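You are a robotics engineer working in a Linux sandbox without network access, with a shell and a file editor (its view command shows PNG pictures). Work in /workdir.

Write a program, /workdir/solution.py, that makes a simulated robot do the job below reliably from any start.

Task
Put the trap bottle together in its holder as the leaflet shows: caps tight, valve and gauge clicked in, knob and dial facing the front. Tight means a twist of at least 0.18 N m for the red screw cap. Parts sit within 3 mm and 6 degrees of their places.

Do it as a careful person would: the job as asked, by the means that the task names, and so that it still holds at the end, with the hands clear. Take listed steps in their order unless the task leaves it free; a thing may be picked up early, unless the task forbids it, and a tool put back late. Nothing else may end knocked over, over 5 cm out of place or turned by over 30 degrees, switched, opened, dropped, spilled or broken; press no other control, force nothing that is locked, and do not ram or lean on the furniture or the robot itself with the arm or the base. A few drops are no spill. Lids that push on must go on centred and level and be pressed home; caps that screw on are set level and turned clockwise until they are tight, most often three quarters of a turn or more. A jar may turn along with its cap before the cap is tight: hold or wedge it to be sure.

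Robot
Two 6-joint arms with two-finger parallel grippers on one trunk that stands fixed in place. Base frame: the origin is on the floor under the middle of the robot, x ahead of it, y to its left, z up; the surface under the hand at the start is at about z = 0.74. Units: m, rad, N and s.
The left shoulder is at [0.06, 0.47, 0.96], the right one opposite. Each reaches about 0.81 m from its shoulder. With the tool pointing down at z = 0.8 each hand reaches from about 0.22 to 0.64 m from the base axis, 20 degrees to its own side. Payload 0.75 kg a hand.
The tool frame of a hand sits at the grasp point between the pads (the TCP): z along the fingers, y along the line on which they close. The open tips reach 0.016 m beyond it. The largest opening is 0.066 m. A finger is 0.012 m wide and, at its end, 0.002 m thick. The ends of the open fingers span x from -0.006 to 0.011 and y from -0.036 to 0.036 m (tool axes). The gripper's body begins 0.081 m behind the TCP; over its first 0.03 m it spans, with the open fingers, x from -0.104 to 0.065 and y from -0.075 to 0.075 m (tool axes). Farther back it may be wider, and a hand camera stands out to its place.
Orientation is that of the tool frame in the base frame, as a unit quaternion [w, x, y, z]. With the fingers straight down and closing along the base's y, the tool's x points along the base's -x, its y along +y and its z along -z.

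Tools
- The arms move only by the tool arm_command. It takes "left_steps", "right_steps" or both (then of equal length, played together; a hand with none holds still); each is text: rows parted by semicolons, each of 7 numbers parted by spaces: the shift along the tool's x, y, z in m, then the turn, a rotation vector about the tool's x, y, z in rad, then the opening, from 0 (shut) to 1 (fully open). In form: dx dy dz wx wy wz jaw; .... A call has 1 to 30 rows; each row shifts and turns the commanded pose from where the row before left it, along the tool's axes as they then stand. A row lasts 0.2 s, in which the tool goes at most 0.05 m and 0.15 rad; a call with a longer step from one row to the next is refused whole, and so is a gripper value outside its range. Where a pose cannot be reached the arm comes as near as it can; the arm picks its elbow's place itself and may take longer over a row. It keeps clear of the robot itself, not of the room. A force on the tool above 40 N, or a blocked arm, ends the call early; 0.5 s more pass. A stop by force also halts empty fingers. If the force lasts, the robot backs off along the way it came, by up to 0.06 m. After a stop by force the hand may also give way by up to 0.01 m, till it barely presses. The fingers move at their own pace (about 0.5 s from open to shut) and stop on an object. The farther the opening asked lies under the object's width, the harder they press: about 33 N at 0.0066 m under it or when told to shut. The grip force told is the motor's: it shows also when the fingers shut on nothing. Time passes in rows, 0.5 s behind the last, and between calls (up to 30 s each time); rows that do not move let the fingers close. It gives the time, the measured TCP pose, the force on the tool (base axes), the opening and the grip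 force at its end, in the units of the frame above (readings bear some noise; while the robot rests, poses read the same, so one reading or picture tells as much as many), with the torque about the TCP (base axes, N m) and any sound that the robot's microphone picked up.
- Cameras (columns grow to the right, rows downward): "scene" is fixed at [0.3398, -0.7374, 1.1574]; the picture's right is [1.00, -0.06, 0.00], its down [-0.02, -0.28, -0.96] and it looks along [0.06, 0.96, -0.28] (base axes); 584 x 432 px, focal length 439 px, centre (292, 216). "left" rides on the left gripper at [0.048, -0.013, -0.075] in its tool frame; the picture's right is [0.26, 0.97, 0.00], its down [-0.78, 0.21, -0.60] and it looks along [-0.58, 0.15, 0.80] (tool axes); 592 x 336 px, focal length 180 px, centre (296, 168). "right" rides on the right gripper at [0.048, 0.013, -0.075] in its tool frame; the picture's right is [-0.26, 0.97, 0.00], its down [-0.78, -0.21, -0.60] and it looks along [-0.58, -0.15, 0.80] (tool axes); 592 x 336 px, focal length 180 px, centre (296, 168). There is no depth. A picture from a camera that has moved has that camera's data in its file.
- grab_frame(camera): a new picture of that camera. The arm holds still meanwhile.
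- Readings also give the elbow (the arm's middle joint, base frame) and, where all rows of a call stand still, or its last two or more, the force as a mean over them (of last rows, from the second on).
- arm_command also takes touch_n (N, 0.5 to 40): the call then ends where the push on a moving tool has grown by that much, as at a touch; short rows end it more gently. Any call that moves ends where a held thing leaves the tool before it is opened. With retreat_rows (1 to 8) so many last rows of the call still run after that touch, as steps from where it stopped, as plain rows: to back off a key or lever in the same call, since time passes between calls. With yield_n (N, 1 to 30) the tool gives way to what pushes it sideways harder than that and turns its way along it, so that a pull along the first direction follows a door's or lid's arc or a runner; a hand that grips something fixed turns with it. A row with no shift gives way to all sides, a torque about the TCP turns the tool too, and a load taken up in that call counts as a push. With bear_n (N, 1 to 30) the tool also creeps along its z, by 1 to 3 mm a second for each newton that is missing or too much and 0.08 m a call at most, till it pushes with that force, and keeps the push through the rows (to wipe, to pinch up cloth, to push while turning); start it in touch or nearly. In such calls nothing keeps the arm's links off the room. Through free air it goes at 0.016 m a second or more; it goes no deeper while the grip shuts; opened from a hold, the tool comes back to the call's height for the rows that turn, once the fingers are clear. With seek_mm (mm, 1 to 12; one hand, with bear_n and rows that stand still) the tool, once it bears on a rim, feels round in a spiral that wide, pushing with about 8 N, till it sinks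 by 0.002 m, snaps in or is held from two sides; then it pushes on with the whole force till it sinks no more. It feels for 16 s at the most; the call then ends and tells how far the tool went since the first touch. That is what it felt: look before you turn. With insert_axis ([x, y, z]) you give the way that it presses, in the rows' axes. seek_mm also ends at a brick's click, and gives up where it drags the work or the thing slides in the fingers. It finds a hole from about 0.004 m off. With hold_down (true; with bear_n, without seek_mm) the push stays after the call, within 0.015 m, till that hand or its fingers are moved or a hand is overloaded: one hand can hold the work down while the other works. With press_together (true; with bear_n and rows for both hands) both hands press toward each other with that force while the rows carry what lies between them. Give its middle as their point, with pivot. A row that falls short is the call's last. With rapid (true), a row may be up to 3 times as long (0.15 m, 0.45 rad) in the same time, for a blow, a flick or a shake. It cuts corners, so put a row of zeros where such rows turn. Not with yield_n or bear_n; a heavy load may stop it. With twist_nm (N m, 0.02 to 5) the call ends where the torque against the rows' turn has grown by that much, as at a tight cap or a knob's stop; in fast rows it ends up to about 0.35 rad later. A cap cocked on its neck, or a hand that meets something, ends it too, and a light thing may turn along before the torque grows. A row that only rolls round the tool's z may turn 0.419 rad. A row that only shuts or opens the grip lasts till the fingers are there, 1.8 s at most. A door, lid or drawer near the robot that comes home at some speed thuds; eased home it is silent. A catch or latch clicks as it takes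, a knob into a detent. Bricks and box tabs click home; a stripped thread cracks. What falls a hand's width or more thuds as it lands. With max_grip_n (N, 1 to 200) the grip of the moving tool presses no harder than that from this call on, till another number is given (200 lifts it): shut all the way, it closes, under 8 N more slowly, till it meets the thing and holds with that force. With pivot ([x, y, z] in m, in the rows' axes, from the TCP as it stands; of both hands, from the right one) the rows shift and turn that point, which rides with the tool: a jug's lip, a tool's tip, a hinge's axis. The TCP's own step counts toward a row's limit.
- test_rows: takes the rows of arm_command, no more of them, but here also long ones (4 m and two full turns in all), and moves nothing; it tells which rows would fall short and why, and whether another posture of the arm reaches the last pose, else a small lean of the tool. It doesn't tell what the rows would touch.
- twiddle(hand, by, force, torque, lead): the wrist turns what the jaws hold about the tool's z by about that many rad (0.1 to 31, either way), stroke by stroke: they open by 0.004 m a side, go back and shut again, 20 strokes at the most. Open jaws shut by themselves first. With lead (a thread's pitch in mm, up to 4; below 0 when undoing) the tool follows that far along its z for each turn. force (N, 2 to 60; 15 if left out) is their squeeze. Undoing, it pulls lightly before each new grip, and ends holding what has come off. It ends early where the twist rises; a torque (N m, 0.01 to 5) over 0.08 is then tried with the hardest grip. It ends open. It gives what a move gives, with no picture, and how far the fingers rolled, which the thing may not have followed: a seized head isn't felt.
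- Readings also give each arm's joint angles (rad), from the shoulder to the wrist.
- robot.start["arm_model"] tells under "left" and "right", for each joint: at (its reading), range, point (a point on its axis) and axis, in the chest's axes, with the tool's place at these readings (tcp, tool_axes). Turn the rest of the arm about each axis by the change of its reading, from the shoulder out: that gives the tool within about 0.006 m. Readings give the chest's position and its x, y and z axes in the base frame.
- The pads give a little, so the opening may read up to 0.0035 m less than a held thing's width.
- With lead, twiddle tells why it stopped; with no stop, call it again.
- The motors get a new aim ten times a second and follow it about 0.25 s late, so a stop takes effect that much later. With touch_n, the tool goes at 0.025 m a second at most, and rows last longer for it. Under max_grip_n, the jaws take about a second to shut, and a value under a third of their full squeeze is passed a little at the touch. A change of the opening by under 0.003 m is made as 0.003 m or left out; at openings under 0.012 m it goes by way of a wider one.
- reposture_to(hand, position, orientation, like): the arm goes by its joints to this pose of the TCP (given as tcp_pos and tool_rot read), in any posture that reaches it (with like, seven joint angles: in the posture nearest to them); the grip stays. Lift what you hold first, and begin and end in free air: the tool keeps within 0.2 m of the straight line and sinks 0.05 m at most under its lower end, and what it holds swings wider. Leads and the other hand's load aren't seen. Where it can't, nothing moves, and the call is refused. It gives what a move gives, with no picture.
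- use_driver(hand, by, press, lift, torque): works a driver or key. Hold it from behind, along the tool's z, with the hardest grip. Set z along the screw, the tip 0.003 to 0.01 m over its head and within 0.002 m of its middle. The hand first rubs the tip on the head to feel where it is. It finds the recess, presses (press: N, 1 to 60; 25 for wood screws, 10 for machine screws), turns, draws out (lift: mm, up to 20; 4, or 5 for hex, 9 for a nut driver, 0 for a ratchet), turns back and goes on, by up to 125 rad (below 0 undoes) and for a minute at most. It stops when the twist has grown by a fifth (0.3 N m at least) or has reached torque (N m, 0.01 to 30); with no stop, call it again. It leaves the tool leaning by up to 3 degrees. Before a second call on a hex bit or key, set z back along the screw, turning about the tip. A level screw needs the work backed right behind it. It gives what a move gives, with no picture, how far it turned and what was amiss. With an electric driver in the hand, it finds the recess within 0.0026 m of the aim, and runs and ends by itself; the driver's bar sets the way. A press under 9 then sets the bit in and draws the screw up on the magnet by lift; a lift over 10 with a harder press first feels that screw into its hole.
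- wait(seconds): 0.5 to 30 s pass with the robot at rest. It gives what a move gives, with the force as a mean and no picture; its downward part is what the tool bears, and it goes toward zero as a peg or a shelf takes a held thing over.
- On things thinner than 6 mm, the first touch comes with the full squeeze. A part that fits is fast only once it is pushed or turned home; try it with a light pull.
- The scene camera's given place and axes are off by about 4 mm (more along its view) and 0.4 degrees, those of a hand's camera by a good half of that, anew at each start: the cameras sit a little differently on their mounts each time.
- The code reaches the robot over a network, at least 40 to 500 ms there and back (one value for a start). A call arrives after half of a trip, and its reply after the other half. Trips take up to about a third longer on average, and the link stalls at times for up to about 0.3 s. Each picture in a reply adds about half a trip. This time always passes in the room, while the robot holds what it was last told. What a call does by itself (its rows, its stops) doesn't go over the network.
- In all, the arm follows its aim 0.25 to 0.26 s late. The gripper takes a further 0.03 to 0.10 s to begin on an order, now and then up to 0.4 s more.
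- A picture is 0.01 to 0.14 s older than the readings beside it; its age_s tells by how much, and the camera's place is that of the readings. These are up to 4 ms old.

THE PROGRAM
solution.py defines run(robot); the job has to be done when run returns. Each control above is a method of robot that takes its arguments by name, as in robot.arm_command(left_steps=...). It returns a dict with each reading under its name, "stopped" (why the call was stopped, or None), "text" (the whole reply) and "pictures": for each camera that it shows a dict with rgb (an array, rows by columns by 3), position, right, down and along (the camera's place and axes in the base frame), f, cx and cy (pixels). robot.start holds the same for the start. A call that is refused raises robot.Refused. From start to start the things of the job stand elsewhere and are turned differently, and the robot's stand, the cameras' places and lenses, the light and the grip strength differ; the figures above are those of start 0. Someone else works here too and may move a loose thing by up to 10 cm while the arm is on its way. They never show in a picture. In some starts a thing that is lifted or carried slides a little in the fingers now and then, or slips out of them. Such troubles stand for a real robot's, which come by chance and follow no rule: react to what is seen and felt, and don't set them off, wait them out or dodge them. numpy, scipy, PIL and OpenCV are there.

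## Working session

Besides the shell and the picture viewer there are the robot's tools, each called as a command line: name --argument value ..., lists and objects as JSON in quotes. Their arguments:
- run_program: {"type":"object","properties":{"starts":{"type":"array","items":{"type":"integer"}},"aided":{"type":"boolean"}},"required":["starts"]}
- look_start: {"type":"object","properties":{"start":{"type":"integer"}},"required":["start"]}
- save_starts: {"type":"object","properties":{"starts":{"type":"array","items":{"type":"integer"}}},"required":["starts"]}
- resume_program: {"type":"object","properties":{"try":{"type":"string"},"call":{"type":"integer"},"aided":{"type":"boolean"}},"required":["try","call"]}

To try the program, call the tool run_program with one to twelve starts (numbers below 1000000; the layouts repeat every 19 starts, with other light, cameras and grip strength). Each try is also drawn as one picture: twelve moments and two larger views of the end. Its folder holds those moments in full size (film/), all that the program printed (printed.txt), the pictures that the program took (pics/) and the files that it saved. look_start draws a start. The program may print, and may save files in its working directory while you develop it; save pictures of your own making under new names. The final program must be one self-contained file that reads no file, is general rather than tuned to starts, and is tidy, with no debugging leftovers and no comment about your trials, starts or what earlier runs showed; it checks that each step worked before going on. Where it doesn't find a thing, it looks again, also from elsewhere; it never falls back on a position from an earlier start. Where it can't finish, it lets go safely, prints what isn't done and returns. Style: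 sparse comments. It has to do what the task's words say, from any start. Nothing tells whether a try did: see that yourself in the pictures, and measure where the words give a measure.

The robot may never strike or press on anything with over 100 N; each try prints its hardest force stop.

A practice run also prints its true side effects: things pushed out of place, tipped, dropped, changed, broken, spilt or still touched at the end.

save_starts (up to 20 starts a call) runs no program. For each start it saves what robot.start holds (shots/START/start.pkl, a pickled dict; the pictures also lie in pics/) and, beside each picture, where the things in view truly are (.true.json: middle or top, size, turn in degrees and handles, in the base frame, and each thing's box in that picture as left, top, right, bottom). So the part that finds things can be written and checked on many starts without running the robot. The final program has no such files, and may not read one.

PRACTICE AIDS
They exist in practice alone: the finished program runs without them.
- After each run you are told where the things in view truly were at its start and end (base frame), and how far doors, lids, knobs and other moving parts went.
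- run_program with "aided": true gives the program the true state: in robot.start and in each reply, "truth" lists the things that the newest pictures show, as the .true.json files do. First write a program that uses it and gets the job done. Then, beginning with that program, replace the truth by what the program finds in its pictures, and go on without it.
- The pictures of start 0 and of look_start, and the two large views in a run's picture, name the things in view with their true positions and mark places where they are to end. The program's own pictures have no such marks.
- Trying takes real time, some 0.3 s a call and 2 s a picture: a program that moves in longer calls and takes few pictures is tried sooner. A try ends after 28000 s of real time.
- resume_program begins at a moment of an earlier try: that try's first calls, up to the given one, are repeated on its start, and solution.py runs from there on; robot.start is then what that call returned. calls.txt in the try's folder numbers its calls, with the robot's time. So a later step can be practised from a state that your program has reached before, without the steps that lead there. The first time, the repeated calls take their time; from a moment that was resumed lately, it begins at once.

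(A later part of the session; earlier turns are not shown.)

```bash
cd /workdir; cat src/f_job.py
```

```text
# ---------------------------------------------------------------- the job

ANY_WAY = np.arange(0, 360, 15)
HALF_TURN = np.arange(0, PI, 0.06)
IN_HOLE = np.array([0.0005, 0.0005, 0.0003, 0.012, 0.012, 0.05])
IN_HAND = np.array([0.003, 0.0005, 0.003, 0.03, 0.09, 0.03])
ON_SEAT = np.array([0.001, 0.001, 0.004, 0.03, 0.03, 0.05])
ANCHOR = np.array([0.001, 0.001, 0.0007, 0.001, 0.001, 0.005])
NUDGES = [(0, 0, 0), (0, 0, 0), (0.0012, 0, 0.04), (-0.0012, 0, -0.04), (0, 0.0012, 0.08), (0, -0.0012, -0.08)]
THREAD_DEPTH, THREAD_PITCH = 0.009, 0.0035
# Poses of the left hand (x, y, z, heading, lean, roll); the right hand mirrors them.
PARKED = (0.33, 0.55, 1.04, 0, 10, 0)
SURVEY = [(0.42, 0.2, 0.98, -40, 5, 0), (0.3, 0.38, 0.99, -30, 40, 0), (0.47, 0.24, 0.99, 30, 35, 150),
          (0.32, 0.01, 0.98, 30, 45, -150), (0.28, -0.03, 0.97, -10, 40, 0), (0.4, 0.05, 1.0, -70, 50, -150),
          (0.47, 0.02, 0.98, -90, 40, -150), (0.57, 0.22, 0.99, -100, 50, 150), (0.4, 0.08, 0.98, -50, 15, 0)]


def mirrored(arm, x, y, z, heading, lean, roll):
    s = -SIDE[arm.hand]
    return hand_pose([x, s * y, z], rad(s * heading), rad(lean), rad(s * roll))


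def grips(height, depth, headings, leans, liked):
    """Tool poses in a part's frame, and how much each is disliked."""
    heading, lean = combinations(headings, leans)
    return hand_pose([0, 0, height], rad(heading), rad(lean)) @ shift(z=-depth), np.abs(lean - liked) / 50


class Part(Thing):
    """A thing to be fitted. Heights count from its seat: where it meets the mouth, and where it rests till pushed or turned."""

    weight, roam, spins, guide, in_hand = 0.0, 0.0, ANY_WAY, None, IN_HAND
    clicks = screws = clicked = done = False

    def __init__(self, name, body, socket, seat, store=None, place=None, **facts):
        super().__init__(name, body, store, place)
        self.socket, self.seat = socket, seat
        self.lift = 0.02 - body.skin[:, 2].min()
        self.hover = facts["mouth"] + 0.007
        self.__dict__.update(facts)

    @property
    def origin(self):
        return self.local[:3, 3]

    @property
    def tip(self):
        """The lowest point on its axis, in the tool's frame."""
        return apply(self.local, UP * self.body.skin[:, 2].min())


def outlines(thing):
    """Heights of the level edges to search by, the yaws to search, the further yaws to tell apart, the least likeness."""
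    return {"stand": ([0.005, STAND_TOP], HALF_TURN, [0, PI], 0.27), "block": ([BLOCK_TOP], HALF_TURN, [0, PI], 0.27),
            "cap": ([0.019], [0], [0], 0.3), "bottle": ([0.001], [0], np.arange(0, 2 * PI, 0.13), 0.11)}[thing.name.split()[-1]]


class Job:
    def __init__(self, robot):
        self.robot = robot
        self.arms = [Arm(robot, hand) for hand in SIDE]
        self.holder, stand, block = Thing("holder", HOLDER), Thing("stand", STAND), Thing("block", BLOCK)
        bottle = Part("bottle", BOTTLE, self.holder, shift(z=FLOOR), grips=grips(0.1145, 0, [-90, 90], [0, 12, 24, 33, 41, 48], 15),
                      width=0.027, opening=0.046, mouth=0.029, rest=0.0, spins=[0], weight=4.4, roam=0.16,
                      in_hand=IN_HAND * [1, 1, 1, 0.6, 0.4, 0.6])
        necks = [shift(0, y, NECK_TOP) for y in (-NECK_Y, NECK_Y)]
        tubes = [Part(name, body, bottle, neck, stand, shift(0, y, STAND_TOP), grips=grips(0.026, 0, ANY_WAY, [25, 35, 45], 35),
                      width=0.0105, opening=0.03, mouth=-body.skin[:, 2].min(), rest=0.0045)
                 for name, body, neck, y in zip(("long tube", "short tube"), (LONG_TUBE, SHORT_TUBE), necks, (-0.026, 0.026))]
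        self.caps = [Part(name, CAP, bottle, raised(neck, -0.012), grips=grips(0.0135, 0.007, ANY_WAY, [20, 30, 38], 30),
                          width=0.0326, opening=0.048, mouth=0.036, hover=0.059, rest=THREAD_DEPTH, screws=True, roam=0.4,
                          guide=tube) for name, neck, tube in zip(("left cap", "right cap"), necks, tubes)]
        valve = Part("valve", VALVE, bottle, shift(z=MIDDLE_TOP), block, shift(0, -0.035, BLOCK_TOP),
                     grips=grips(0.041, 0.004, ANY_WAY, [25, 35, 45], 35),
                     width=0.023, opening=0.038, mouth=0.017, rest=0.006, spins=[0], clicks=True)
        gauge = Part("gauge", GAUGE, valve, shift(z=VALVE_TOP), block, shift(0, 0.03, BLOCK_TOP),
                     grips=grips(0.032, 0.002, [-90, 90], [20, 30, 40, 50, 60], 45),
                     width=0.021, opening=0.04, mouth=0.011, rest=0.001, spins=[0], clicks=True)
        self.bottle, self.loose = bottle, [stand, block, *self.caps, bottle]
        self.parts = [bottle, *tubes, *self.caps, valve, gauge]
        self.space = Space(self.arms, [self.holder, stand, block, *self.parts])

    # ------------------------------------------------------------ looking

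    def look(self, arm):
        return View(arm, self.robot.grab_frame(camera=arm.hand)["pictures"][arm.hand], self.arms)

    def other(self, arm):
        return self.arms[arm is self.arms[0]]

    def park(self, arm):
        pose = mirrored(arm, *PARKED)
        if norm((arm.pose - pose)[:3, 3]) > 0.04:
            self.space.travel(arm, pose)

    def tour(self):
        views = []
        for arm in self.arms:
            self.park(self.other(arm))
            for pose in SURVEY:
                self.space.travel(arm, mirrored(arm, *pose))
                views.append(self.look(arm))
        return views

    def survey(self):
        """Finds all things and, by the same pictures, the errors of both arms."""
        views, holder = self.tour(), self.holder
        holder.local = standing(*peaks(views, "blue", 0.02, 0.06, 1)[0][:2], PI)
        fit(views, [holder], {holder: flat(0.05, 1e-4)}, [32, 20, 12], self.arms, match_blue)
        fit(views, [holder], {holder: flat(0.05, 0.3)}, [12, 10, 8, 6, 4, 2, 1, 0, 0], self.arms)
        for thing in self.loose:
            self.find(views, thing)
        known = self.space.known()
        fit(views, known, {t: IN_HOLE if t.parent else flat(0.02, 0.1) for t in known}, [4, 2, 1, 0, 0], self.arms)
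        self.space.room = room_around(holder.pose)
        if self.caps[0].pose[1, 3] < self.caps[1].pose[1, 3]:
            self.caps[0].local, self.caps[1].local = self.caps[1].local, self.caps[0].local

    def find(self, views, thing):
        heights, yaws, flips, least = outlines(thing)
        thing.local = None
        known, family, found = self.space.known(), self.space.family(thing), []
        thing.local = SAME
        for M in places(views, family, SAME, heights, yaws):
            if any(apart(thing.body, M, t.body, t.pose) < -0.004 or norm((M - t.pose)[:3, 3]) < 0.02 for t in known):
                continue
            thing.local = M
            near, scores = best_views(views, thing, 7), []
            for flip in flips:
                thing.local = M @ turn(2, flip)
                scores.append(likeness(near, family, known + family))
            thing.local = M @ turn(2, flips[np.argmax(scores)])
            fit(near, family, {thing: flat(0.005, 0.1)}, [3, 1.5, 0], others=known + family)
            found.append((likeness(near, family, known + family), thing.local))
            if len(found) == 3 or found[-1][0] > 1.6 * least:
                break
        score, pose = max(found, key=lambda f: f[0], default=(0, None))
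        note("find", thing.name, [round(f[0], 2) for f in found])
        thing.local = pose if score > least else None
        return thing.local is not None

    def confirm(self, arm, part):
        """Checks by the hand's own camera that a part is still where it was seen, and refines its place."""
        root = part.lineage()[-2]
        view, family, known = self.look(arm), self.space.family(root), self.space.known()
        loose = self.freedom(part) if root is self.holder else {**{t: IN_HOLE for t in family}, root: flat(0.003, 0.04)}
        before = part.pose
        fit([view], family, loose, [6, 3, 1.5, 0], others=known)
        note("confirm", part.name, "like %.2f" % likeness([view], family, known), "moved", untwist(inv(before) @ part.pose) * 1e3)

    def freedom(self, part):
        """How far the things at the holder may be off their last known poses."""
        loose = {t: IN_HOLE for t in self.space.family(self.holder)}
        loose.update({self.holder: ANCHOR, self.bottle: flat(0.001, 0.03)})
        loose[part] = part.in_hand if part.parent in self.arms else ON_SEAT
        return loose

    def measure(self, part, arms, reaches=(8, 4, 2, 1, 0)):
        views, loose = [self.look(arm) for arm in arms], self.freedom(part)
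        before = inv(part.socket.pose) @ part.pose
        fit(views, list(loose), loose, reaches, others=self.space.known())
        after = inv(part.socket.pose) @ part.pose
        note("measure", part.name, "agree", [np.round(agreement([v], part, self.space.known()), 2).tolist() for v in views],
             "change", untwist(inv(before) @ after) * 1e3, "off", untwist(inv(part.seat) @ after) * 1e3)

    def watch(self, arm, part, poses):
        """Brings the other hand to where it sees a part meet its socket, clear of the poses that this arm will take."""
        watcher, seat = self.other(arm), part.socket.pose @ part.seat
        low = [s.skin[s.skin[:, 2] < part.body.skin[:, 2].min() + 0.03] for s in part.body.shapes]
        low = np.vstack([skin[np.linspace(0, len(skin) - 1, 17).astype(int)] for skin in low if len(skin)])
        points = np.vstack([apply(raised(seat, h), low * [1.15, 1.15, 1]) for h in (part.mouth, part.hover)])
        busy = [limb for M in poses for limb in self.space.limbs(arm, arm.solve(M)[0], part.opening)]
        pose = self.space.vantage(watcher, points, [0.13, 0.16, 0.2, 0.25, 0.31], rad(30), [(poses[0] @ arm.eye())[:3, 3]], busy)
        if pose is None:
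            return [arm]
        if watcher.jaw < OPENING:
            watcher.grip(OPENING)
        self.space.travel(watcher, pose)
        return [arm, watcher]

    # ------------------------------------------------------------ handling

    def goals(self, part):
        seat = part.socket.pose @ part.seat
        if part.clicks:
            seat = seat @ turn(2, yaw_of(inv(seat) @ self.holder.pose) / 2)
        return [raised(seat, part.rest) @ turn(2, rad(spin)) for spin in part.spins]

    def decide(self, part, goals):
        move = self.space.choose(part, goals)
        if move is None and part.roam:
            move = self.space.choose(part, goals, self.space.spots(part))
        if move is None:
            raise Failed("no way to bring the %s to its place" % part.name)
        note("decide", part.name, move[0].hand, "lean %.0f" % np.degrees(PI - lean_of(part.pose @ move[1])), "goal" if move[3] else move[2][:3, 3] * 1e3)
        return move

    def reach(self, arm, part, grip):
        """Brings the open fingers round a part."""
        self.park(self.other(arm))
        arm.grip(part.opening)
        self.space.travel(arm, part.pose @ grip @ BACK_OFF)
        self.confirm(arm, part)
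        arm.line(part.pose @ grip @ shift(z=-0.04))
        self.confirm(arm, part)
        arm.settle(part.pose @ grip @ shift(z=-0.036), 0.0015)
        arm.line(part.pose @ grip, 0.04)
        arm.settle(part.pose @ grip, 0.001, tries=4)

    def close(self, arm, part, force=200):
        arm.grip(0, max_grip_n=force)
        if abs(arm.gap - part.width) > 0.004:
            raise Failed("the fingers did not close on the %s" % part.name)

    def take(self, arm, part, grip):
        self.close(arm, part)
        part.attach(arm)
        part.local = shift(y=-(part.local @ grip)[1, 3]) @ part.local

    def fetch(self, part):
        arm, grip = self.decide(part, self.goals(part))[:2]
        self.reach(arm, part, grip)
        self.take(arm, part, grip)
        arm.bear(part.weight, part.pose[:3, 3])
        arm.line(raised(arm.pose, part.lift), 0.05)

    def release(self, arm, part, parent):
        arm.bear(-part.weight, part.pose[:3, 3])
        arm.press(arm.pose, 0, part.tip, 2)
        part.attach(parent)
        arm.grip(part.opening)
        arm.line(arm.pose @ shift(z=-0.055), 0.06)

    def deliver(self, part):
        arm, grip, goal, final = self.decide(part, self.goals(part))
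        over = raised(goal, part.hover - part.rest + 0.015 if final else part.lift)
        if part.weight:
            path = self.space.upright_way(arm, part, grip, part.pose, over)
            if path is None:
                raise Failed("no way to carry the %s" % part.name)
            arm.track(path[1:], 0.09)
        else:
            self.space.travel(arm, over @ grip, 0.15)
        if final:
            return self.insert(arm, part, inv(part.socket.pose) @ raised(goal, -part.rest))
        arm.line(raised(goal, -0.003) @ grip, 0.03, free=False)
        self.release(arm, part, None)
        part.local = standing(*part.local[:2, 3], yaw_of(part.local))

    def insert(self, arm, part, seat):
        def tool(height, nudge=SAME):
            aside = SAME
            if part.guide:
                head = apply(part.guide.pose, 0.04 * UP) - apply(part.socket.pose @ part.guide.seat, 0.04 * UP)
                aside = shift(*head[:2] * ramp(height, part.rest + 0.005, part.mouth))
            return raised(aside @ part.socket.pose @ seat @ nudge, height) @ inv(part.local)

        def miss():
            return apply(tool(0), part.tip) - apply(arm.pose, part.tip)

        eyes = self.watch(arm, part, [tool(part.hover), tool(0), tool(0) @ shift(z=-0.055)])
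        levels = [h for h in (part.mouth - 0.012, part.rest + 0.004) if part.rest + 0.003 < h < part.mouth - 0.011]
        for x, y, yaw in NUDGES:
            nudge = standing(x, y, yaw if part.weight else 0, 0)
            for _ in range(3):
                arm.line(tool(part.hover), 0.05)
                arm.settle(tool(part.hover), 0.0012, part.tip, tries=3)
                before = miss()
                self.measure(part, eyes)
                if norm(miss() - before) < 0.002:
                    break
            arm.line(tool(part.mouth + 0.003, nudge), 0.03)
            off = arm.settle(tool(part.mouth + 0.003, nudge), 0.0005, part.tip, 3)
            for level in levels + [part.rest - 0.002]:
                arm.line(tool(level, nudge), 0.03, free=False)
                note("lower", part.name, "settled %.1f" % (off * 1e3), "to %.1f" % (level * 1e3), -miss() * 1e3, arm.force)
                if -miss()[2] > max(level, part.rest) + 0.0045:
                    break
                if level == part.rest + 0.004:
                    off = arm.settle(tool(level), 0.0008, part.origin, 4, 3)
            else:
                break
        else:
            raise Failed("the %s does not go in" % part.name)
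        self.finish(arm, part, tool(0), eyes)

    def finish(self, arm, part, pose, eyes):
        """Presses a part home if it is a push fit, lets it go and looks how it sits."""
        pushed = part.rest > 0 and not part.screws
        if pushed:
            self.push_home(arm, part, pose)
        self.release(arm, part, part.socket)
        part.local = raised(part.seat, part.rest / 2 if pushed else part.rest) @ turn(2, yaw_of(inv(part.seat) @ part.local))
        self.measure(part, eyes)
        height = (part.local - part.seat)[2, 3]
        part.done = not part.screws and (part.clicked if part.clicks else height < 0.0022)
        if part is self.bottle:
            part.local = standing(*part.local[:2, 3], yaw_of(part.local), FLOOR)

    def push_home(self, arm, part, pose):
        start = apply(arm.pose, part.origin)
        for force in (6, 11, 16, 20, 24, 28, 32):
            arm.press(pose, force, part.origin)
            sunk = (start - apply(arm.pose, part.origin))[2]
            part.clicked |= "snap" in arm.reply["text"]
            note("press", force, "sunk %.1f" % (sunk * 1e3), (apply(arm.pose, part.origin) - apply(pose, part.origin)) * 1e3, arm.force)
            if sunk > part.rest + 0.008 or (part.clicked if part.clicks else sunk > 0.0035 and force > 12):
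                break

    def press_again(self, part):
        arm, grip = self.decide(part, [part.pose])[:2]
        self.reach(arm, part, grip)
        self.take(arm, part, grip)
        pose = part.socket.pose @ part.seat @ turn(2, yaw_of(inv(part.socket.pose @ part.seat) @ part.pose)) @ inv(part.local)
        self.finish(arm, part, pose, self.watch(arm, part, [pose, pose @ shift(z=-0.055)]))

    def stroke_plan(self, cap):
        """The arm and the row of grips, turning clockwise, with which a cap is best screwed down."""
        seat, obstacles, options = cap.socket.pose @ cap.seat, self.space.bodies(cap), []
        for arm, lean, first, span in itertools.product(self.arms, (20, 30, 38), range(0, 360, 10), (90, 60)):
            row = grips(0.0135, 0.007, np.arange(first, first - span - 1, -5), [lean], 30)[0]
            margin = min(arm.margin(seat @ row).min(), arm.margin(raised(seat, 0.01) @ row[[0, -1]] @ BACK_OFF).min())
            if margin > 0.1:
                options.append(((1 - margin) ** 2 + abs(lean - 30) / 50 + 60 / span, arm, row))
        for _, arm, row in sorted(options, key=lambda option: option[0]):
            if all(self.space.clearance(arm, q, cap.opening, obstacles) > 0.005 for q in arm.solve(seat @ row[::3])[0]):
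                return arm, row
        raise Failed("no way to turn the %s" % cap.name)

    def tighten(self, cap):
        arm, row = self.stroke_plan(cap)
        span = rad(5) * (len(row) - 1)
        cap.local = raised(cap.seat, np.clip((cap.local - cap.seat)[2, 3], 0, THREAD_DEPTH))
        self.reach(arm, cap, row[0])
        depth, stops = np.clip((cap.local - cap.seat)[2, 3], 0, THREAD_DEPTH), 0
        for stroke in range(int(26 / span)):
            seat = cap.socket.pose @ cap.seat
            if stroke:
                arm.grip(cap.opening)
                here = norm(untwist(inv(arm.pose) @ seat @ row[0])[3:])
                arm.follow(raised(seat, depth) @ row[min(int(here / rad(5)), len(row) - 1)::-1], 0.2)
                arm.settle(raised(seat, depth) @ row[0], 0.0012, tries=3)
            self.close(arm, cap, 22)
            sink = np.linspace(0, span, len(row)) * THREAD_PITCH / (2 * PI)
            stopped = arm.follow(shift(z=np.maximum(depth - sink, 0) - 0.001)[1:] @ seat @ row[1:], 0.09, free=False, twist_nm=0.3)
            turned = norm(untwist(inv(arm.pose) @ seat @ row[0])[3:])
            depth = max(depth - turned * THREAD_PITCH / (2 * PI), 0)
            note("stroke", stroke, "turned %.0f" % np.degrees(turned), "depth %.1f" % (depth * 1e3), arm.force, arm.torque * 100, stopped)
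            stops = stops + 1 if stopped else 0
            if stops == 2:
                break
        arm.grip(cap.opening, max_grip_n=200)
        arm.line(arm.pose @ shift(z=-0.055), 0.06)
        cap.local = raised(cap.seat, depth)
        self.measure(cap, [arm])
        cap.done = stops == 2

    def install(self, part):
        for _ in range(10):
            if part.done:
                return
            if part.parent in self.arms:
                self.deliver(part)
            elif part.parent is part.socket:
                (self.tighten if part.screws else self.press_again)(part)
            else:
                self.fetch(part)
            stage(self, part.name)
        raise Failed("the %s is not in its place" % part.name)


def run(robot):
    job = Job(robot)
    job.survey()
    for part in job.parts:
        job.install(part)
    for arm in job.arms:
        job.park(arm)
```

```bash
cd /workdir; cat src/c_shapes.py src/d_sight.py
```

```text
# ---------------------------------------------------------------- shapes

SAME = np.eye(4)
FORWARD = turn(1, PI / 2)
SKIN = 0.0003


def strokes(ends, spacing=0.003):
    """Points along straight edges, and the stretch of edge that each stands for."""
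    points, steps = [], []
    for a, b in np.asarray(ends, float):
        n = int(np.clip(norm(b - a) / spacing, 2, 24))
        points.append(a + (b - a) * ((np.arange(n) + 0.5) / n)[:, None])
        steps.append(np.tile((b - a) / n, (n, 1)))
    return np.vstack(points), np.vstack(steps)


def circle(r, z, spacing=0.003):
    n = int(np.clip(2 * PI * r / spacing, 16, 90))
    a = (np.arange(n) + 0.5) * 2 * PI / n
    x, y = r * np.cos(a), r * np.sin(a)
    return np.stack([x, y, 0 * a + z], 1), np.stack([-y, x, 0 * a], 1) * 2 * PI / n


class Round:
    """A cylinder along its frame's z. Edges: t(op), b(ottom), s(ides), h(ole at the top), f(oot of the hole)."""

    def __init__(self, r, z0, z1, shows="tbs", hole=0.0, at=SAME, colour=None):
        self.r, self.z0, self.z1, self.shows, self.hole, self.at, self.colour = r, z0, z1, shows, hole, at, colour
        self.back = inv(at)
        rims = {"t": (r, z1), "b": (r, z0), "h": (hole, z1), "f": (hole, z0)}
        self.rims = [circle(*rims[k]) for k in shows if k in rims]
        spacing = max(0.006, r / 5)
        rings = [circle(r, z, spacing)[0] for z in np.linspace(z0, z1, min(int((z1 - z0) / spacing) + 3, 14))]
        rings += [circle((r + hole) / 2, z, spacing)[0] for z in (z0, z1)]
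        self.skin = apply(at, np.vstack(rings))

    def edges(self, eye):
        found = list(self.rims)
        e = apply(self.back, eye)
        if "s" in self.shows and np.hypot(*e[:2]) > 1.05 * self.r:
            a = np.arctan2(e[1], e[0]) + np.arccos(self.r / np.hypot(*e[:2])) * np.array([-1, 1])
            found.append(strokes([[(x, y, self.z0), (x, y, self.z1)]
                                  for x, y in zip(self.r * np.cos(a), self.r * np.sin(a))]))
        return [(apply(self.at, p), s @ self.at[:3, :3].T) for p, s in found]

    def hides(self, points, eye):
        p = apply(self.back, points)
        d = apply(self.back, eye) - p + 1e-9
        ends = (np.array([[self.z0 + SKIN], [self.z1 - SKIN]]) - p[:, 2]) / d[:, 2]
        lo, hi = np.maximum(ends.min(0), 0), np.minimum(ends.max(0), 1)
        a, b, c = (d[:, :2] ** 2).sum(1), (p[:, :2] * d[:, :2]).sum(1), (p[:, :2] ** 2).sum(1)

        def within(r):
            half = np.sqrt(np.maximum(b * b - a * (c - r * r), 0))
            return np.maximum(np.minimum(hi, (half - b) / a) - np.maximum(lo, (-half - b) / a), 0)

        return within(self.r - SKIN) - (within(self.hole + SKIN) if self.hole else 0) > 1e-4

    def distance(self, points):
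        p = apply(self.back, points)
        r = np.hypot(p[..., 0], p[..., 1])
        side = np.maximum(r - self.r, self.hole - r) if self.hole else r - self.r
        end = np.maximum(p[..., 2] - self.z1, self.z0 - p[..., 2])
        return np.where(np.minimum(side, end) > 0, np.hypot(side, end), np.maximum(side, end))


class Notched(Round):
    """A ring with a slot at its front and a bevel inside its top."""

    def __init__(self, r, height, hole, half, colour):
        super().__init__(r, 0, height, "tbs", hole, colour=colour)
        self.half = half
        self.rims = [(p[~self.in_slot(p)], s[~self.in_slot(p)]) for p, s in self.rims + [circle(hole, height - 0.0026)]]
        inner, outer = np.sqrt(hole ** 2 - half ** 2), np.sqrt(r ** 2 - half ** 2)
        for y in (-half, half):
            corners = [(inner, y, FLOOR), (inner, y, height - 0.002), (outer, y, height), (outer, y, FLOOR)]
            self.rims.append(strokes(list(zip(corners, corners[1:])), 0.002))
        self.skin = self.skin[~self.in_slot(self.skin)]

    def in_slot(self, p):
        return (p[:, 0] > 0) & (np.abs(p[:, 1]) < self.half) & (p[:, 2] > FLOOR)


class Block:
    """The hull of rectangles (z, x0, x1, y0, y1) stacked along z."""

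    def __init__(self, *sections, colour=None):
        self.colour = colour
        rings = np.array([[(x0, y0, z), (x1, y0, z), (x1, y1, z), (x0, y1, z)] for z, x0, x1, y0, y1 in sections])
        self.planes = np.unique(ConvexHull(rings.reshape(-1, 3)).equations.round(6), axis=0)
        ends = [(ring[k - 1], ring[k]) for ring in rings for k in range(4)]
        ends += [(a[k], b[k]) for a, b in zip(rings, rings[1:]) for k in range(4)]
        self.lines = strokes(ends)
        self.skin = np.vstack([strokes(ends, 0.008)[0], rings.reshape(-1, 3)])

    def edges(self, eye):
        return [self.lines]

    def hides(self, points, eye):
        p = points @ self.planes[:, :3].T + self.planes[:, 3] + SKIN
        e = self.planes[:, :3] @ eye + self.planes[:, 3] + SKIN
        t = p / (p - e + 1e-12)
        return np.where(p > 0, np.where(e > 0, 2, t), 0).max(1) < np.where((p <= 0) & (e > 0), t, 1).min(1)

    def distance(self, points):
        return (points @ self.planes[:, :3].T + self.planes[:, 3]).max(-1)


class Dome(Block):
    """Milky glass turned from a profile of (radius, height); only its outline shows."""

    def __init__(self, *profile):
        self.colour = "glass"
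        a = np.arange(96) * 2 * PI / 96
        self.rings = np.array([np.stack([r * np.cos(a), r * np.sin(a), 0 * a + z], 1) for r, z in profile])
        self.planes = np.unique(ConvexHull(self.rings[:, ::4].reshape(-1, 3)).equations.round(6), axis=0)
        self.skin = np.vstack([*self.rings[:, ::3], *np.linspace(self.rings[1, ::3], self.rings[2, ::3], 6)[1:-1]])

    def edges(self, eye):
        points = self.rings.reshape(-1, 3)
        rays = (points - eye) @ np.linalg.svd((points.mean(0) - eye)[None])[2].T
        loop = points[cv2.convexHull((rays[:, 1:] / rays[:, :1]).astype(np.float32), returnPoints=False).ravel()]
        loop = np.vstack([loop, loop[0]])
        way = np.r_[0, np.cumsum(norm(np.diff(loop, axis=0), axis=1))]
        loop = np.stack([np.interp(np.linspace(0, way[-1], 130), way, c) for c in loop.T], 1)
        return [((loop[1:] + loop[:-1]) / 2, np.diff(loop, axis=0))]


def box(x0, x1, y0, y1, z0, z1, colour=None):
    return Block((z0, x0, x1, y0, y1), (z1, x0, x1, y0, y1), colour=colour)


class Body:
    """Shapes that move as one."""

    def __init__(self, *shapes):
        self.shapes = shapes
        self.skin = np.vstack([s.skin for s in shapes])
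        self.middle = (self.skin.min(0) + self.skin.max(0)) / 2
        self.radius = norm(self.skin - self.middle, axis=1).max()

    def edges(self, eye):
        found = [(p, s, np.full(len(p), shape.colour == "glass")) for shape in self.shapes for p, s in shape.edges(eye)]
        return [np.concatenate(column) for column in zip(*found)]

    def hides(self, points, eye):
        d = points - eye
        t = np.clip(d @ (self.middle - eye) / (d * d).sum(1), 0, 1)
        hidden = norm(eye + d * t[:, None] - self.middle, axis=1) < self.radius
        if hidden.any():
            hidden[hidden] = np.any([s.hides(points[hidden], eye) for s in self.shapes], 0)
        return hidden

    def distance(self, points):
        return np.min([s.distance(points) for s in self.shapes], 0)


# ---------------------------------------------------------------- the parts; x is each one's front

NECK_Y, NECK_TOP, MIDDLE_TOP, FLOOR = 0.0375, 0.140, 0.116, 0.006
VALVE_TOP, STAND_TOP, BLOCK_TOP = 0.050, 0.132, 0.026

HOLDER = Body(Notched(0.0648, 0.035, 0.0578, 0.012, "blue"), Round(0.0578, 0, FLOOR, "t", colour="blue"),
              *[box(-0.0124, 0.0124, y - 0.011, y + 0.011, 0, 0.002, "blue") for y in (-0.0749, 0.0749)],
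              *[Round(0.0045, 0.002, 0.0045, "t", at=shift(y=y)) for y in (-0.0755, 0.0755)])
BOTTLE = Body(Dome((0.0545, 0), (0.0557, 0.002), (0.0557, 0.068), (0.0547, 0.0755), (0.0516, 0.0825),
                   (0.0467, 0.0885), (0.0404, 0.0931), (0.0329, 0.096), (0.025, 0.097)),
              Round(0.0135, 0.098, MIDDLE_TOP, "ts", colour="glass"),
              *[Round(0.012, 0.092, NECK_TOP, "ts", at=shift(y=y), colour="glass") for y in (-NECK_Y, NECK_Y)],
              Round(0.0114, 0.069, 0.083, at=shift(z=0.019) @ FORWARD, colour="black"))
STAND = Body(box(-0.0348, 0.0348, -0.055, 0.055, 0, 0.0066), box(-0.0178, 0.0178, -0.0548, 0.0548, 0.1222, STAND_TOP - 0.0003),
             *[Round(0.0038, 0.0066, 0.122, "s", at=shift(y=y)) for y in (-0.048, 0.048)])
BLOCK = Body(box(-0.025, 0.025, -0.065, 0.065, 0, BLOCK_TOP))
CAP = Body(Round(0.0167, 0.0006, 0.0188, "tbsh", 0.0067, colour="red"))
VALVE = Body(Round(0.0118, 0, VALVE_TOP, "tbsh", 0.0047, colour="black"), Round(0.009, -0.017, 0, "bs"),
             Round(0.0088, 0.0178, 0.028, at=shift(z=0.0114) @ FORWARD, colour="yellow"))
GAUGE = Body(Round(0.0239, -0.0104, 0.0102, at=shift(z=0.033) @ FORWARD), Round(0.0077, 0, 0.009, "s"),
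             Round(0.0039, -0.011, 0, "bs"))


def tube(length, colour):
    return Body(Round(0.0115, 0, 0.002, "t", colour=colour), Round(0.0057, 0.002, 0.037, "s", colour=colour),
                Round(0.005, 0.037, 0.040, "th", 0.003, colour=colour), Round(0.007, -0.005, 0, "s", colour=colour),
                Round(0.0039, -length, -0.008, "bs", colour=colour))


LONG_TUBE, SHORT_TUBE = tube(0.118, "white"), tube(0.032, "blue")


@functools.lru_cache(None)
def hand_body(hand, gap_mm, fingers_only=False):
    g, y = gap_mm / 2000, 0.013 * SIDE[hand]
    fingers = [Block(*[(z, x0, x1, s * g, s * (g + thick)) for z, x0, x1, thick in
                       ((0.016, -0.006, 0.007, 0.002), (-0.05, -0.03, 0.03, 0.027), (-0.078, -0.023, 0.023, 0.031))])
               for s in (-1, 1)]
    if fingers_only:
        return Body(*fingers)
    return Body(*fingers, box(-0.025, 0.025, -0.075, 0.075, -0.104, -0.077),
                box(0.02, 0.066, y - 0.012, y + 0.012, -0.1, -0.076), box(-0.125, -0.038, -0.025, 0.025, -0.14, -0.098),
                box(-0.038, 0.02, -0.028, 0.028, -0.14, -0.104), Round(0.037, -0.25, -0.14))


class Thing:
    """A body that stands by itself, sits in another thing or is held by an arm."""

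    def __init__(self, name, body, parent=None, local=None):
        self.name, self.body, self.parent, self.local = name, body, parent, local

    @property
    def pose(self):
        return self.local if self.parent is None else self.parent.pose @ self.local

    def lineage(self):
        return [self] + (self.parent.lineage() if isinstance(self.parent, Thing) else [self.parent])

    def attach(self, parent):
        self.local = self.pose if parent is None else inv(parent.pose) @ self.pose
        self.parent = parent


# ---------------------------------------------------------------- pictures

BLUR, GAMMA, FAINT = 0.6, 1.8, 0.04
VIEW_SIGMA = np.array([0.0004] * 3 + [0.002] * 3)


def sample(image, pixels):
    flat = np.clip(pixels - 0.5, -100, 2000).astype(np.float32).reshape(-1, 2)
    rows = np.resize(flat, (len(flat) // 1000 + 1, 1000, 2))
    values = cv2.remap(image, rows, None, cv2.INTER_LINEAR).reshape((-1,) + image.shape[2:])
    return values[:len(flat)].reshape(pixels.shape[:-1] + image.shape[2:])


def grid(span, step):
    ticks = np.arange(-int(span / step), int(span / step) + 1) * step
    return np.stack(np.meshgrid(ticks, ticks), -1).reshape(-1, 2)


def ramp(x, low, high):
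    return np.clip((x - low) / (high - low), 0, 1)


def grain_of(image):
    """The direction of edges, by doubled angles, nearly regardless of their contrast."""
    dy, dx = np.gradient(image, axis=(0, 1))
    grain = np.stack([(dx * dx - dy * dy).sum(2), 2 * (dx * dy).sum(2)], -1)
    power = norm(grain, axis=2)
    return grain / (0.5 * power + 0.5 * cv2.dilate(power, np.ones((3, 3))) + FAINT ** 2)[..., None]


def in_sight(points, eye, bodies):
    seen = np.ones(len(points), bool)
    for body, M in bodies:
        if seen.any():
            seen[seen] = ~body.hides(apply(inv(M), points[seen]), apply(inv(M), eye))
    return seen


class View:
    """A hand camera's picture and where the hands were."""

    def __init__(self, arm, picture, arms):
        self.arm, self.f, self.centre = arm, picture["f"], np.array([picture["cx"], picture["cy"]])
        arm.q = inverse(inv(arm.shoulder) @ camera_pose(picture) @ inv(arm.mount))[0]
        self.hands = {a: (a.q, a.gap) for a in arms}
        self.slip = SAME
        self.update()
        rgb = picture["rgb"].astype(np.float32)
        grey = rgb[(rgb.min(2) > 70) & (rgb.max(2) < 235) & (np.ptp(rgb, axis=2) < 0.3 * rgb.max(2))]
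        rgb /= np.median(grey, 0) if len(grey) > 500 else 150
        self.light = cv2.GaussianBlur(rgb ** GAMMA, (0, 0), BLUR)
        rgb = cv2.GaussianBlur(rgb, (0, 0), BLUR)
        self.size = np.array(rgb.shape[1::-1])
        self.image = np.log(rgb + 0.25).astype(np.float32)
        self.grain = grain_of(self.image)
        r, g, b = np.moveaxis(np.log(rgb + 0.08), 2, 0)
        self.masks = {"blue": ramp(b - np.maximum(r, g), 0.12, 0.3),
                      "red": ramp(r - g, 0.25, 0.5) * ramp(b - g, -0.3, -0.15),
                      "yellow": ramp(g - b, 0.3, 0.6) * ramp(g - r, -0.4, -0.28) * ramp(r - g, -0.1, 0.0),
                      "black": ramp(rgb.max(2), 0.62, 0.42), "white": ramp(rgb.min(2), 0.5, 0.9)}
        self.masks = {k: m.astype(np.float32) for k, m in self.masks.items()}

    def mounted(self, errors=None):
        return self.arm.tool_at(self.hands[self.arm][0], errors) @ self.arm.eye(errors)

    def update(self):
        self.camera = self.mounted() @ self.slip
        self.eye = self.camera[:3, 3]

    def pose(self, thing):
        """Where a thing was when the picture was taken."""
        if thing.parent is None:
            return thing.local
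        if isinstance(thing.parent, Thing):
            return self.pose(thing.parent) @ thing.local
        return thing.parent.tool_at(self.hands[thing.parent][0]) @ thing.local

    def project(self, points):
        p = (points - self.eye) @ self.camera[:3, :3]
        return p[..., :2] / np.maximum(p[..., 2:], 1e-3) * self.f + self.centre

    def shows(self, points, things=()):
        pixels = self.project(points)
        seen = ((pixels > 3) & (pixels < self.size - 3)).all(1)
        hands = [(hand_body(a.hand, round(gap * 1000) + 1, a is self.arm), a.tool_at(q)) for a, (q, gap) in self.hands.items()]
        seen[seen] = in_sight(points[seen], self.eye, hands + [(t.body, self.pose(t)) for t in things])
        return seen

    def outline(self, thing, things):
        """A thing's visible edges: points, their pixels, normals and lengths in the picture, and which are glass."""
        M = self.pose(thing)
        points, steps, glass = thing.body.edges(apply(inv(M), self.eye))
        points, steps = apply(M, points), steps @ M[:3, :3].T
        seen = self.shows(points, things)
        points, pixels = points[seen], self.project(points[seen])
        along = (self.project(points + 0.01 * steps[seen]) - pixels) * 100
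        length = norm(along, axis=1) + 1e-9
        return points, pixels, along[:, ::-1] * [-1, 1] / length[:, None], np.minimum(length, 4), glass[seen]

    def edge_near(self, pixels, normals, reach):
        """Offset and contrast of the best edge within reach of each pixel, along its normal."""
        s = np.arange(-np.ceil(2 * reach) - 2, np.ceil(2 * reach) + 3) / 2
        profile = sample(self.light, pixels[:, None] + normals[:, None] * s[:, None])
        profile /= 2.1 * profile.mean((1, 2), keepdims=True) + 0.15
        g, s = norm(profile[:, 2:] - profile[:, :-2], axis=-1), s[2:-2]
        peaks = np.minimum(g[:, 1:-1], 0.3) * ((g[:, 1:-1] >= g[:, 2:]) & (g[:, 1:-1] > g[:, :-2]))
        i, k = np.arange(len(g)), (np.sqrt(peaks) * np.exp(-(s / reach) ** 2)).argmax(1)
        a, b, c = g[i, k], g[i, k + 1], g[i, k + 2]
        return s[k] + np.clip(0.25 * (a - c) / np.minimum(a - 2 * b + c, -1e-6), -0.25, 0.25), peaks[i, k]

    def support(self, pixels, normals, length):
        """How much of the edges' length runs along the picture's grain, for one or many placings."""
        x, y = normals.T
        grain = sample(self.grain, pixels)
        return grain[..., 0] @ (length * (x * x - y * y)) + grain[..., 1] @ (length * 2 * x * y)

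    def match(self, thing, things, reach):
        """Finds a thing's edges: its glass and the rest each as a whole within reach, then edge by edge."""
        points, pixels, normals, length, glass = self.outline(thing, things)
        moves, move = grid(reach, 0.7), np.zeros_like(pixels)
        for kind in (glass, ~glass):
            move[kind] = moves[(self.support(pixels[kind] + moves[:, None], normals[kind], length[kind])
                                * (1 - 0.2 * (moves ** 2).sum(1) / (reach + 0.1) ** 2)).argmax()]
        offset, contrast = self.edge_near(pixels + move, normals, 1.5 + 0.15 * reach)
        offset += (normals * move).sum(1)
        weight = length * np.where(glass, 0.5 * ramp(contrast, 0.02, 0.07), ramp(contrast, 0.03, 0.15))
        return points, normals, offset, weight


# ---------------------------------------------------------------- fitting

def adjoint(M):
    A = np.kron(np.eye(2), M[:3, :3])
    A[:3, 3:] = np.cross(M[:3, 3], M[:3, :3].T).T
    return A


def flat(position, angle):
    """Freedom to slide and turn on a level surface."""
    return np.array([position, position, 1e-5, 1e-5, 1e-5, angle])


def fit(views, things, loose, reaches, calibrate=(), match=View.match, others=None):
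    """Moves the loose things, and the errors of the arms to calibrate, till the models lie on the pictures' edges."""
    sigmas = {**loose, **{a: ARM_SIGMA for a in calibrate}, **{v: VIEW_SIGMA for v in views}}
    ends = np.cumsum([len(s) for s in sigmas.values()])
    slots = {key: slice(end - len(s), end) for (key, s), end in zip(sigmas.items(), ends)}
    # The freedom of a held thing is given in the tool's axes.
    scales = [adjoint(key.local) / s[:, None] if isinstance(getattr(key, "parent", None), Arm) else np.diag(1 / s)
              for key, s in sigmas.items()]
    prior = block_diag(*[S.T @ S for S in scales])
    first = {t: t.local for t in loose}
    for reach in reaches:
        blocks = []
        for view in views:
            base = np.zeros((6, len(prior)))
            base[:, slots[view]] = -adjoint(view.camera)
            if view.arm in calibrate:
                back = inv(view.mounted())
                base[:, slots[view.arm]] = -1e6 * np.transpose(
                    [untwist(view.mounted(view.arm.errors + d) @ back) for d in np.eye(18) * 1e-6])
            for thing in things:
                points, normals, offset, weight = match(view, thing, others or things, reach)
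                if weight.sum() > 1:
                    B = base.copy()
                    for t in set(thing.lineage()) & set(loose):
                        B[:, slots[t]] = adjoint(view.pose(t))
                    p = (points - view.eye) @ view.camera[:3, :3]
                    g = np.c_[normals, -(normals * p[:, :2]).sum(1) / p[:, 2]] * view.f / p[:, 2:] @ view.camera[:3, :3].T
                    blocks.append((np.c_[g, np.cross(points, g)], B, offset, weight))
        now = np.concatenate([untwist(inv(first[t]) @ t.local) for t in loose] + [a.errors for a in calibrate]
                             + [untwist(v.slip) for v in views])
        step = np.zeros(len(prior))
        noise = 0.5 + 0.1 * reach
        for scale in np.geomspace(2 * reach + 1, noise, 7):
            H, pull = prior, -prior @ now
            for G, B, offset, weight in blocks:
                w = weight / (1 + ((G @ (B @ step) - offset) / scale) ** 2) ** 2 / (2 * noise) ** 2
                H, pull = H + B.T @ (G.T * w @ G) @ B, pull + B.T @ (G.T @ (w * offset))
            step = np.linalg.solve(H, pull)
        for t in loose:
            t.local = t.local @ twist(step[slots[t]])
        for arm in calibrate:
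            arm.errors = arm.errors + step[slots[arm]]
        for view in views:
            view.slip = view.slip @ twist(step[slots[view]])
            view.update()
    spread = np.sqrt(np.diag(inv(H)))
    return {key: spread[slot] for key, slot in slots.items()}


def agreement(views, thing, things):
    """The share of a thing's visible edges that the pictures bear out, and their length in pixels."""
    good = total = 1e-9
    for view in views:
        points, pixels, normals, length, glass = view.outline(thing, things)
        good += view.support(pixels, normals, length)
        total += length.sum()
    return good / total, total


def votes(views, colour, points, things=()):
    """The share of the views that show a colour at each point."""
    hits, counts = np.zeros(len(points)), np.full(len(points), 0.7)
    for view in views:
        seen = view.shows(points, things)
        hits[seen] += sample(view.masks[colour], view.project(points[seen]))
        counts += seen
    return hits / counts


def peaks(views, colour, height, size, count, things=()):
    """The likeliest places on the bench for a coloured patch of some size."""
    step = max(size / 5, 0.003)
    x, y = np.meshgrid(np.arange(0.22, 0.72, step), np.arange(-0.42, 0.56, step))
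    points = np.stack([x.ravel(), y.ravel(), np.full(x.size, TABLE + height)], 1)
    share = cv2.GaussianBlur(votes(views, colour, points, things).reshape(x.shape), (0, 0), 0.4 * size / step).ravel()
    found = []
    while len(found) < count and share.max() > 0.1:
        found.append(points[share.argmax()])
        share[norm(points - found[-1], axis=1) < max(1.6 * size, 0.025)] = 0
    return found


def match_blue(view, thing, things, reach):
    """Where a blue thing lies in a picture as a whole, even if that is far from where it is expected."""
    points = apply(thing.pose, thing.body.skin[::4])
    pixels, shifts = view.project(points), grid(reach, reach / 20)
    share = sample(view.masks["blue"], pixels + shifts[:, None]).mean(1) * np.exp(-(shifts ** 2).sum(1) / (3 * reach) ** 2)
    best = shifts[share > share.max() - 0.01].mean(0)
    weight = 5 * ramp(share.max(), 0.4, 0.8) * ramp(view.shows(points).mean(), 0.6, 0.95)
    return np.tile(points.mean(0), (2, 1)), np.eye(2), best, np.full(2, weight)


CELL = 0.002
BENCH_X, BENCH_Y = np.meshgrid(np.arange(0.2, 0.74, CELL), np.arange(-0.44, 0.58, CELL))


def plan(views, height):
    """The pictures' grain laid on a level plane; edges at that height add up."""
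    points = np.stack([BENCH_X, BENCH_Y, 0 * BENCH_X + TABLE + height], -1)
    total, count = 0, 1.5
    for view in views:
        coarse = points[::4, ::4]
        seen = view.shows(coarse.reshape(-1, 3)) & (norm(coarse - view.eye, axis=2) < 0.5).ravel()
        seen = cv2.resize(cv2.erode(seen.reshape(coarse.shape[:2]).astype(np.float32), None), points.shape[1::-1])[..., None]
        total, count = total + seen * grain_of(sample(view.image, view.project(points))), count + seen
    return cv2.GaussianBlur(total / count, (0, 0), 0.7)


def places(views, family, rest, heights, yaws):
    """The likeliest poses on the bench for a thing, with what sits in it, that rests in a given way."""
    edges = []
    for thing in family:
        M = rest @ inv(family[0].pose) @ thing.pose
        for side in (-1, 1):
            points, steps, _ = thing.body.edges(apply(inv(M), np.array([0.001, 0.001, side])))
            edges.append(np.c_[apply(M, points), steps @ M[:3, :3].T])
    edges = np.vstack(edges)
    layers = [(plan(views, h), edges[np.abs(edges[:, 2] - h) < 0.0035]) for h in heights]
    scores = np.zeros((len(yaws),) + BENCH_X.shape)
    for score, yaw in zip(scores, yaws):
        for grain, layer in layers:
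            points, steps = apply(turn(2, yaw), layer[:, :3]), apply(turn(2, yaw), layer[:, 3:])
            length, angle = norm(steps[:, :2], axis=1), 2 * np.arctan2(steps[:, 1], steps[:, 0])
            cells = np.round(points[:, :2] / CELL).astype(int)
            half = np.abs(cells).max()
            for k, part in enumerate((np.cos(angle), np.sin(angle))):
                kernel = np.zeros((2 * half + 1, 2 * half + 1), np.float32)
                np.add.at(kernel, (cells[:, 1] + half, cells[:, 0] + half), -part * length / length.sum())
                score += cv2.filter2D(grain[..., k], -1, kernel, borderType=cv2.BORDER_CONSTANT)
    best = scores.max(0)
    while best.max() > 0.08:
        at = np.unravel_index(best.argmax(), best.shape)
        yield standing(BENCH_X[at], BENCH_Y[at], yaws[scores[:, at[0], at[1]].argmax()]) @ rest
        best[np.hypot(BENCH_X - BENCH_X[at], BENCH_Y - BENCH_Y[at]) < 0.02] = 0


def colour_share(views, family, things):
    """How much of the coloured surface that should show has its colour."""
    good, total = 1.0, 2.0
    for view, thing in itertools.product(views, family):
        for shape in thing.body.shapes:
            if shape.colour in view.masks:
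                points = apply(view.pose(thing), 0.8 * shape.skin + 0.2 * shape.skin.mean(0))
                points = points[view.shows(apply(view.pose(thing), shape.skin), things)]
                good, total = good + sample(view.masks[shape.colour], view.project(points)).sum(), total + len(points)
    return good / total


def likeness(views, family, things):
    shares, lengths = np.transpose([agreement(views, t, things) for t in family])
    return shares @ lengths / (lengths.sum() + 15) * (0.4 + 0.6 * colour_share(views, family, things))


def best_views(views, thing, count):
    points = apply(thing.pose, thing.body.skin[::7])
    return sorted(views, key=lambda v: -v.shows(points).mean() ** 2 / norm(v.eye - points.mean(0)))[:count]
```

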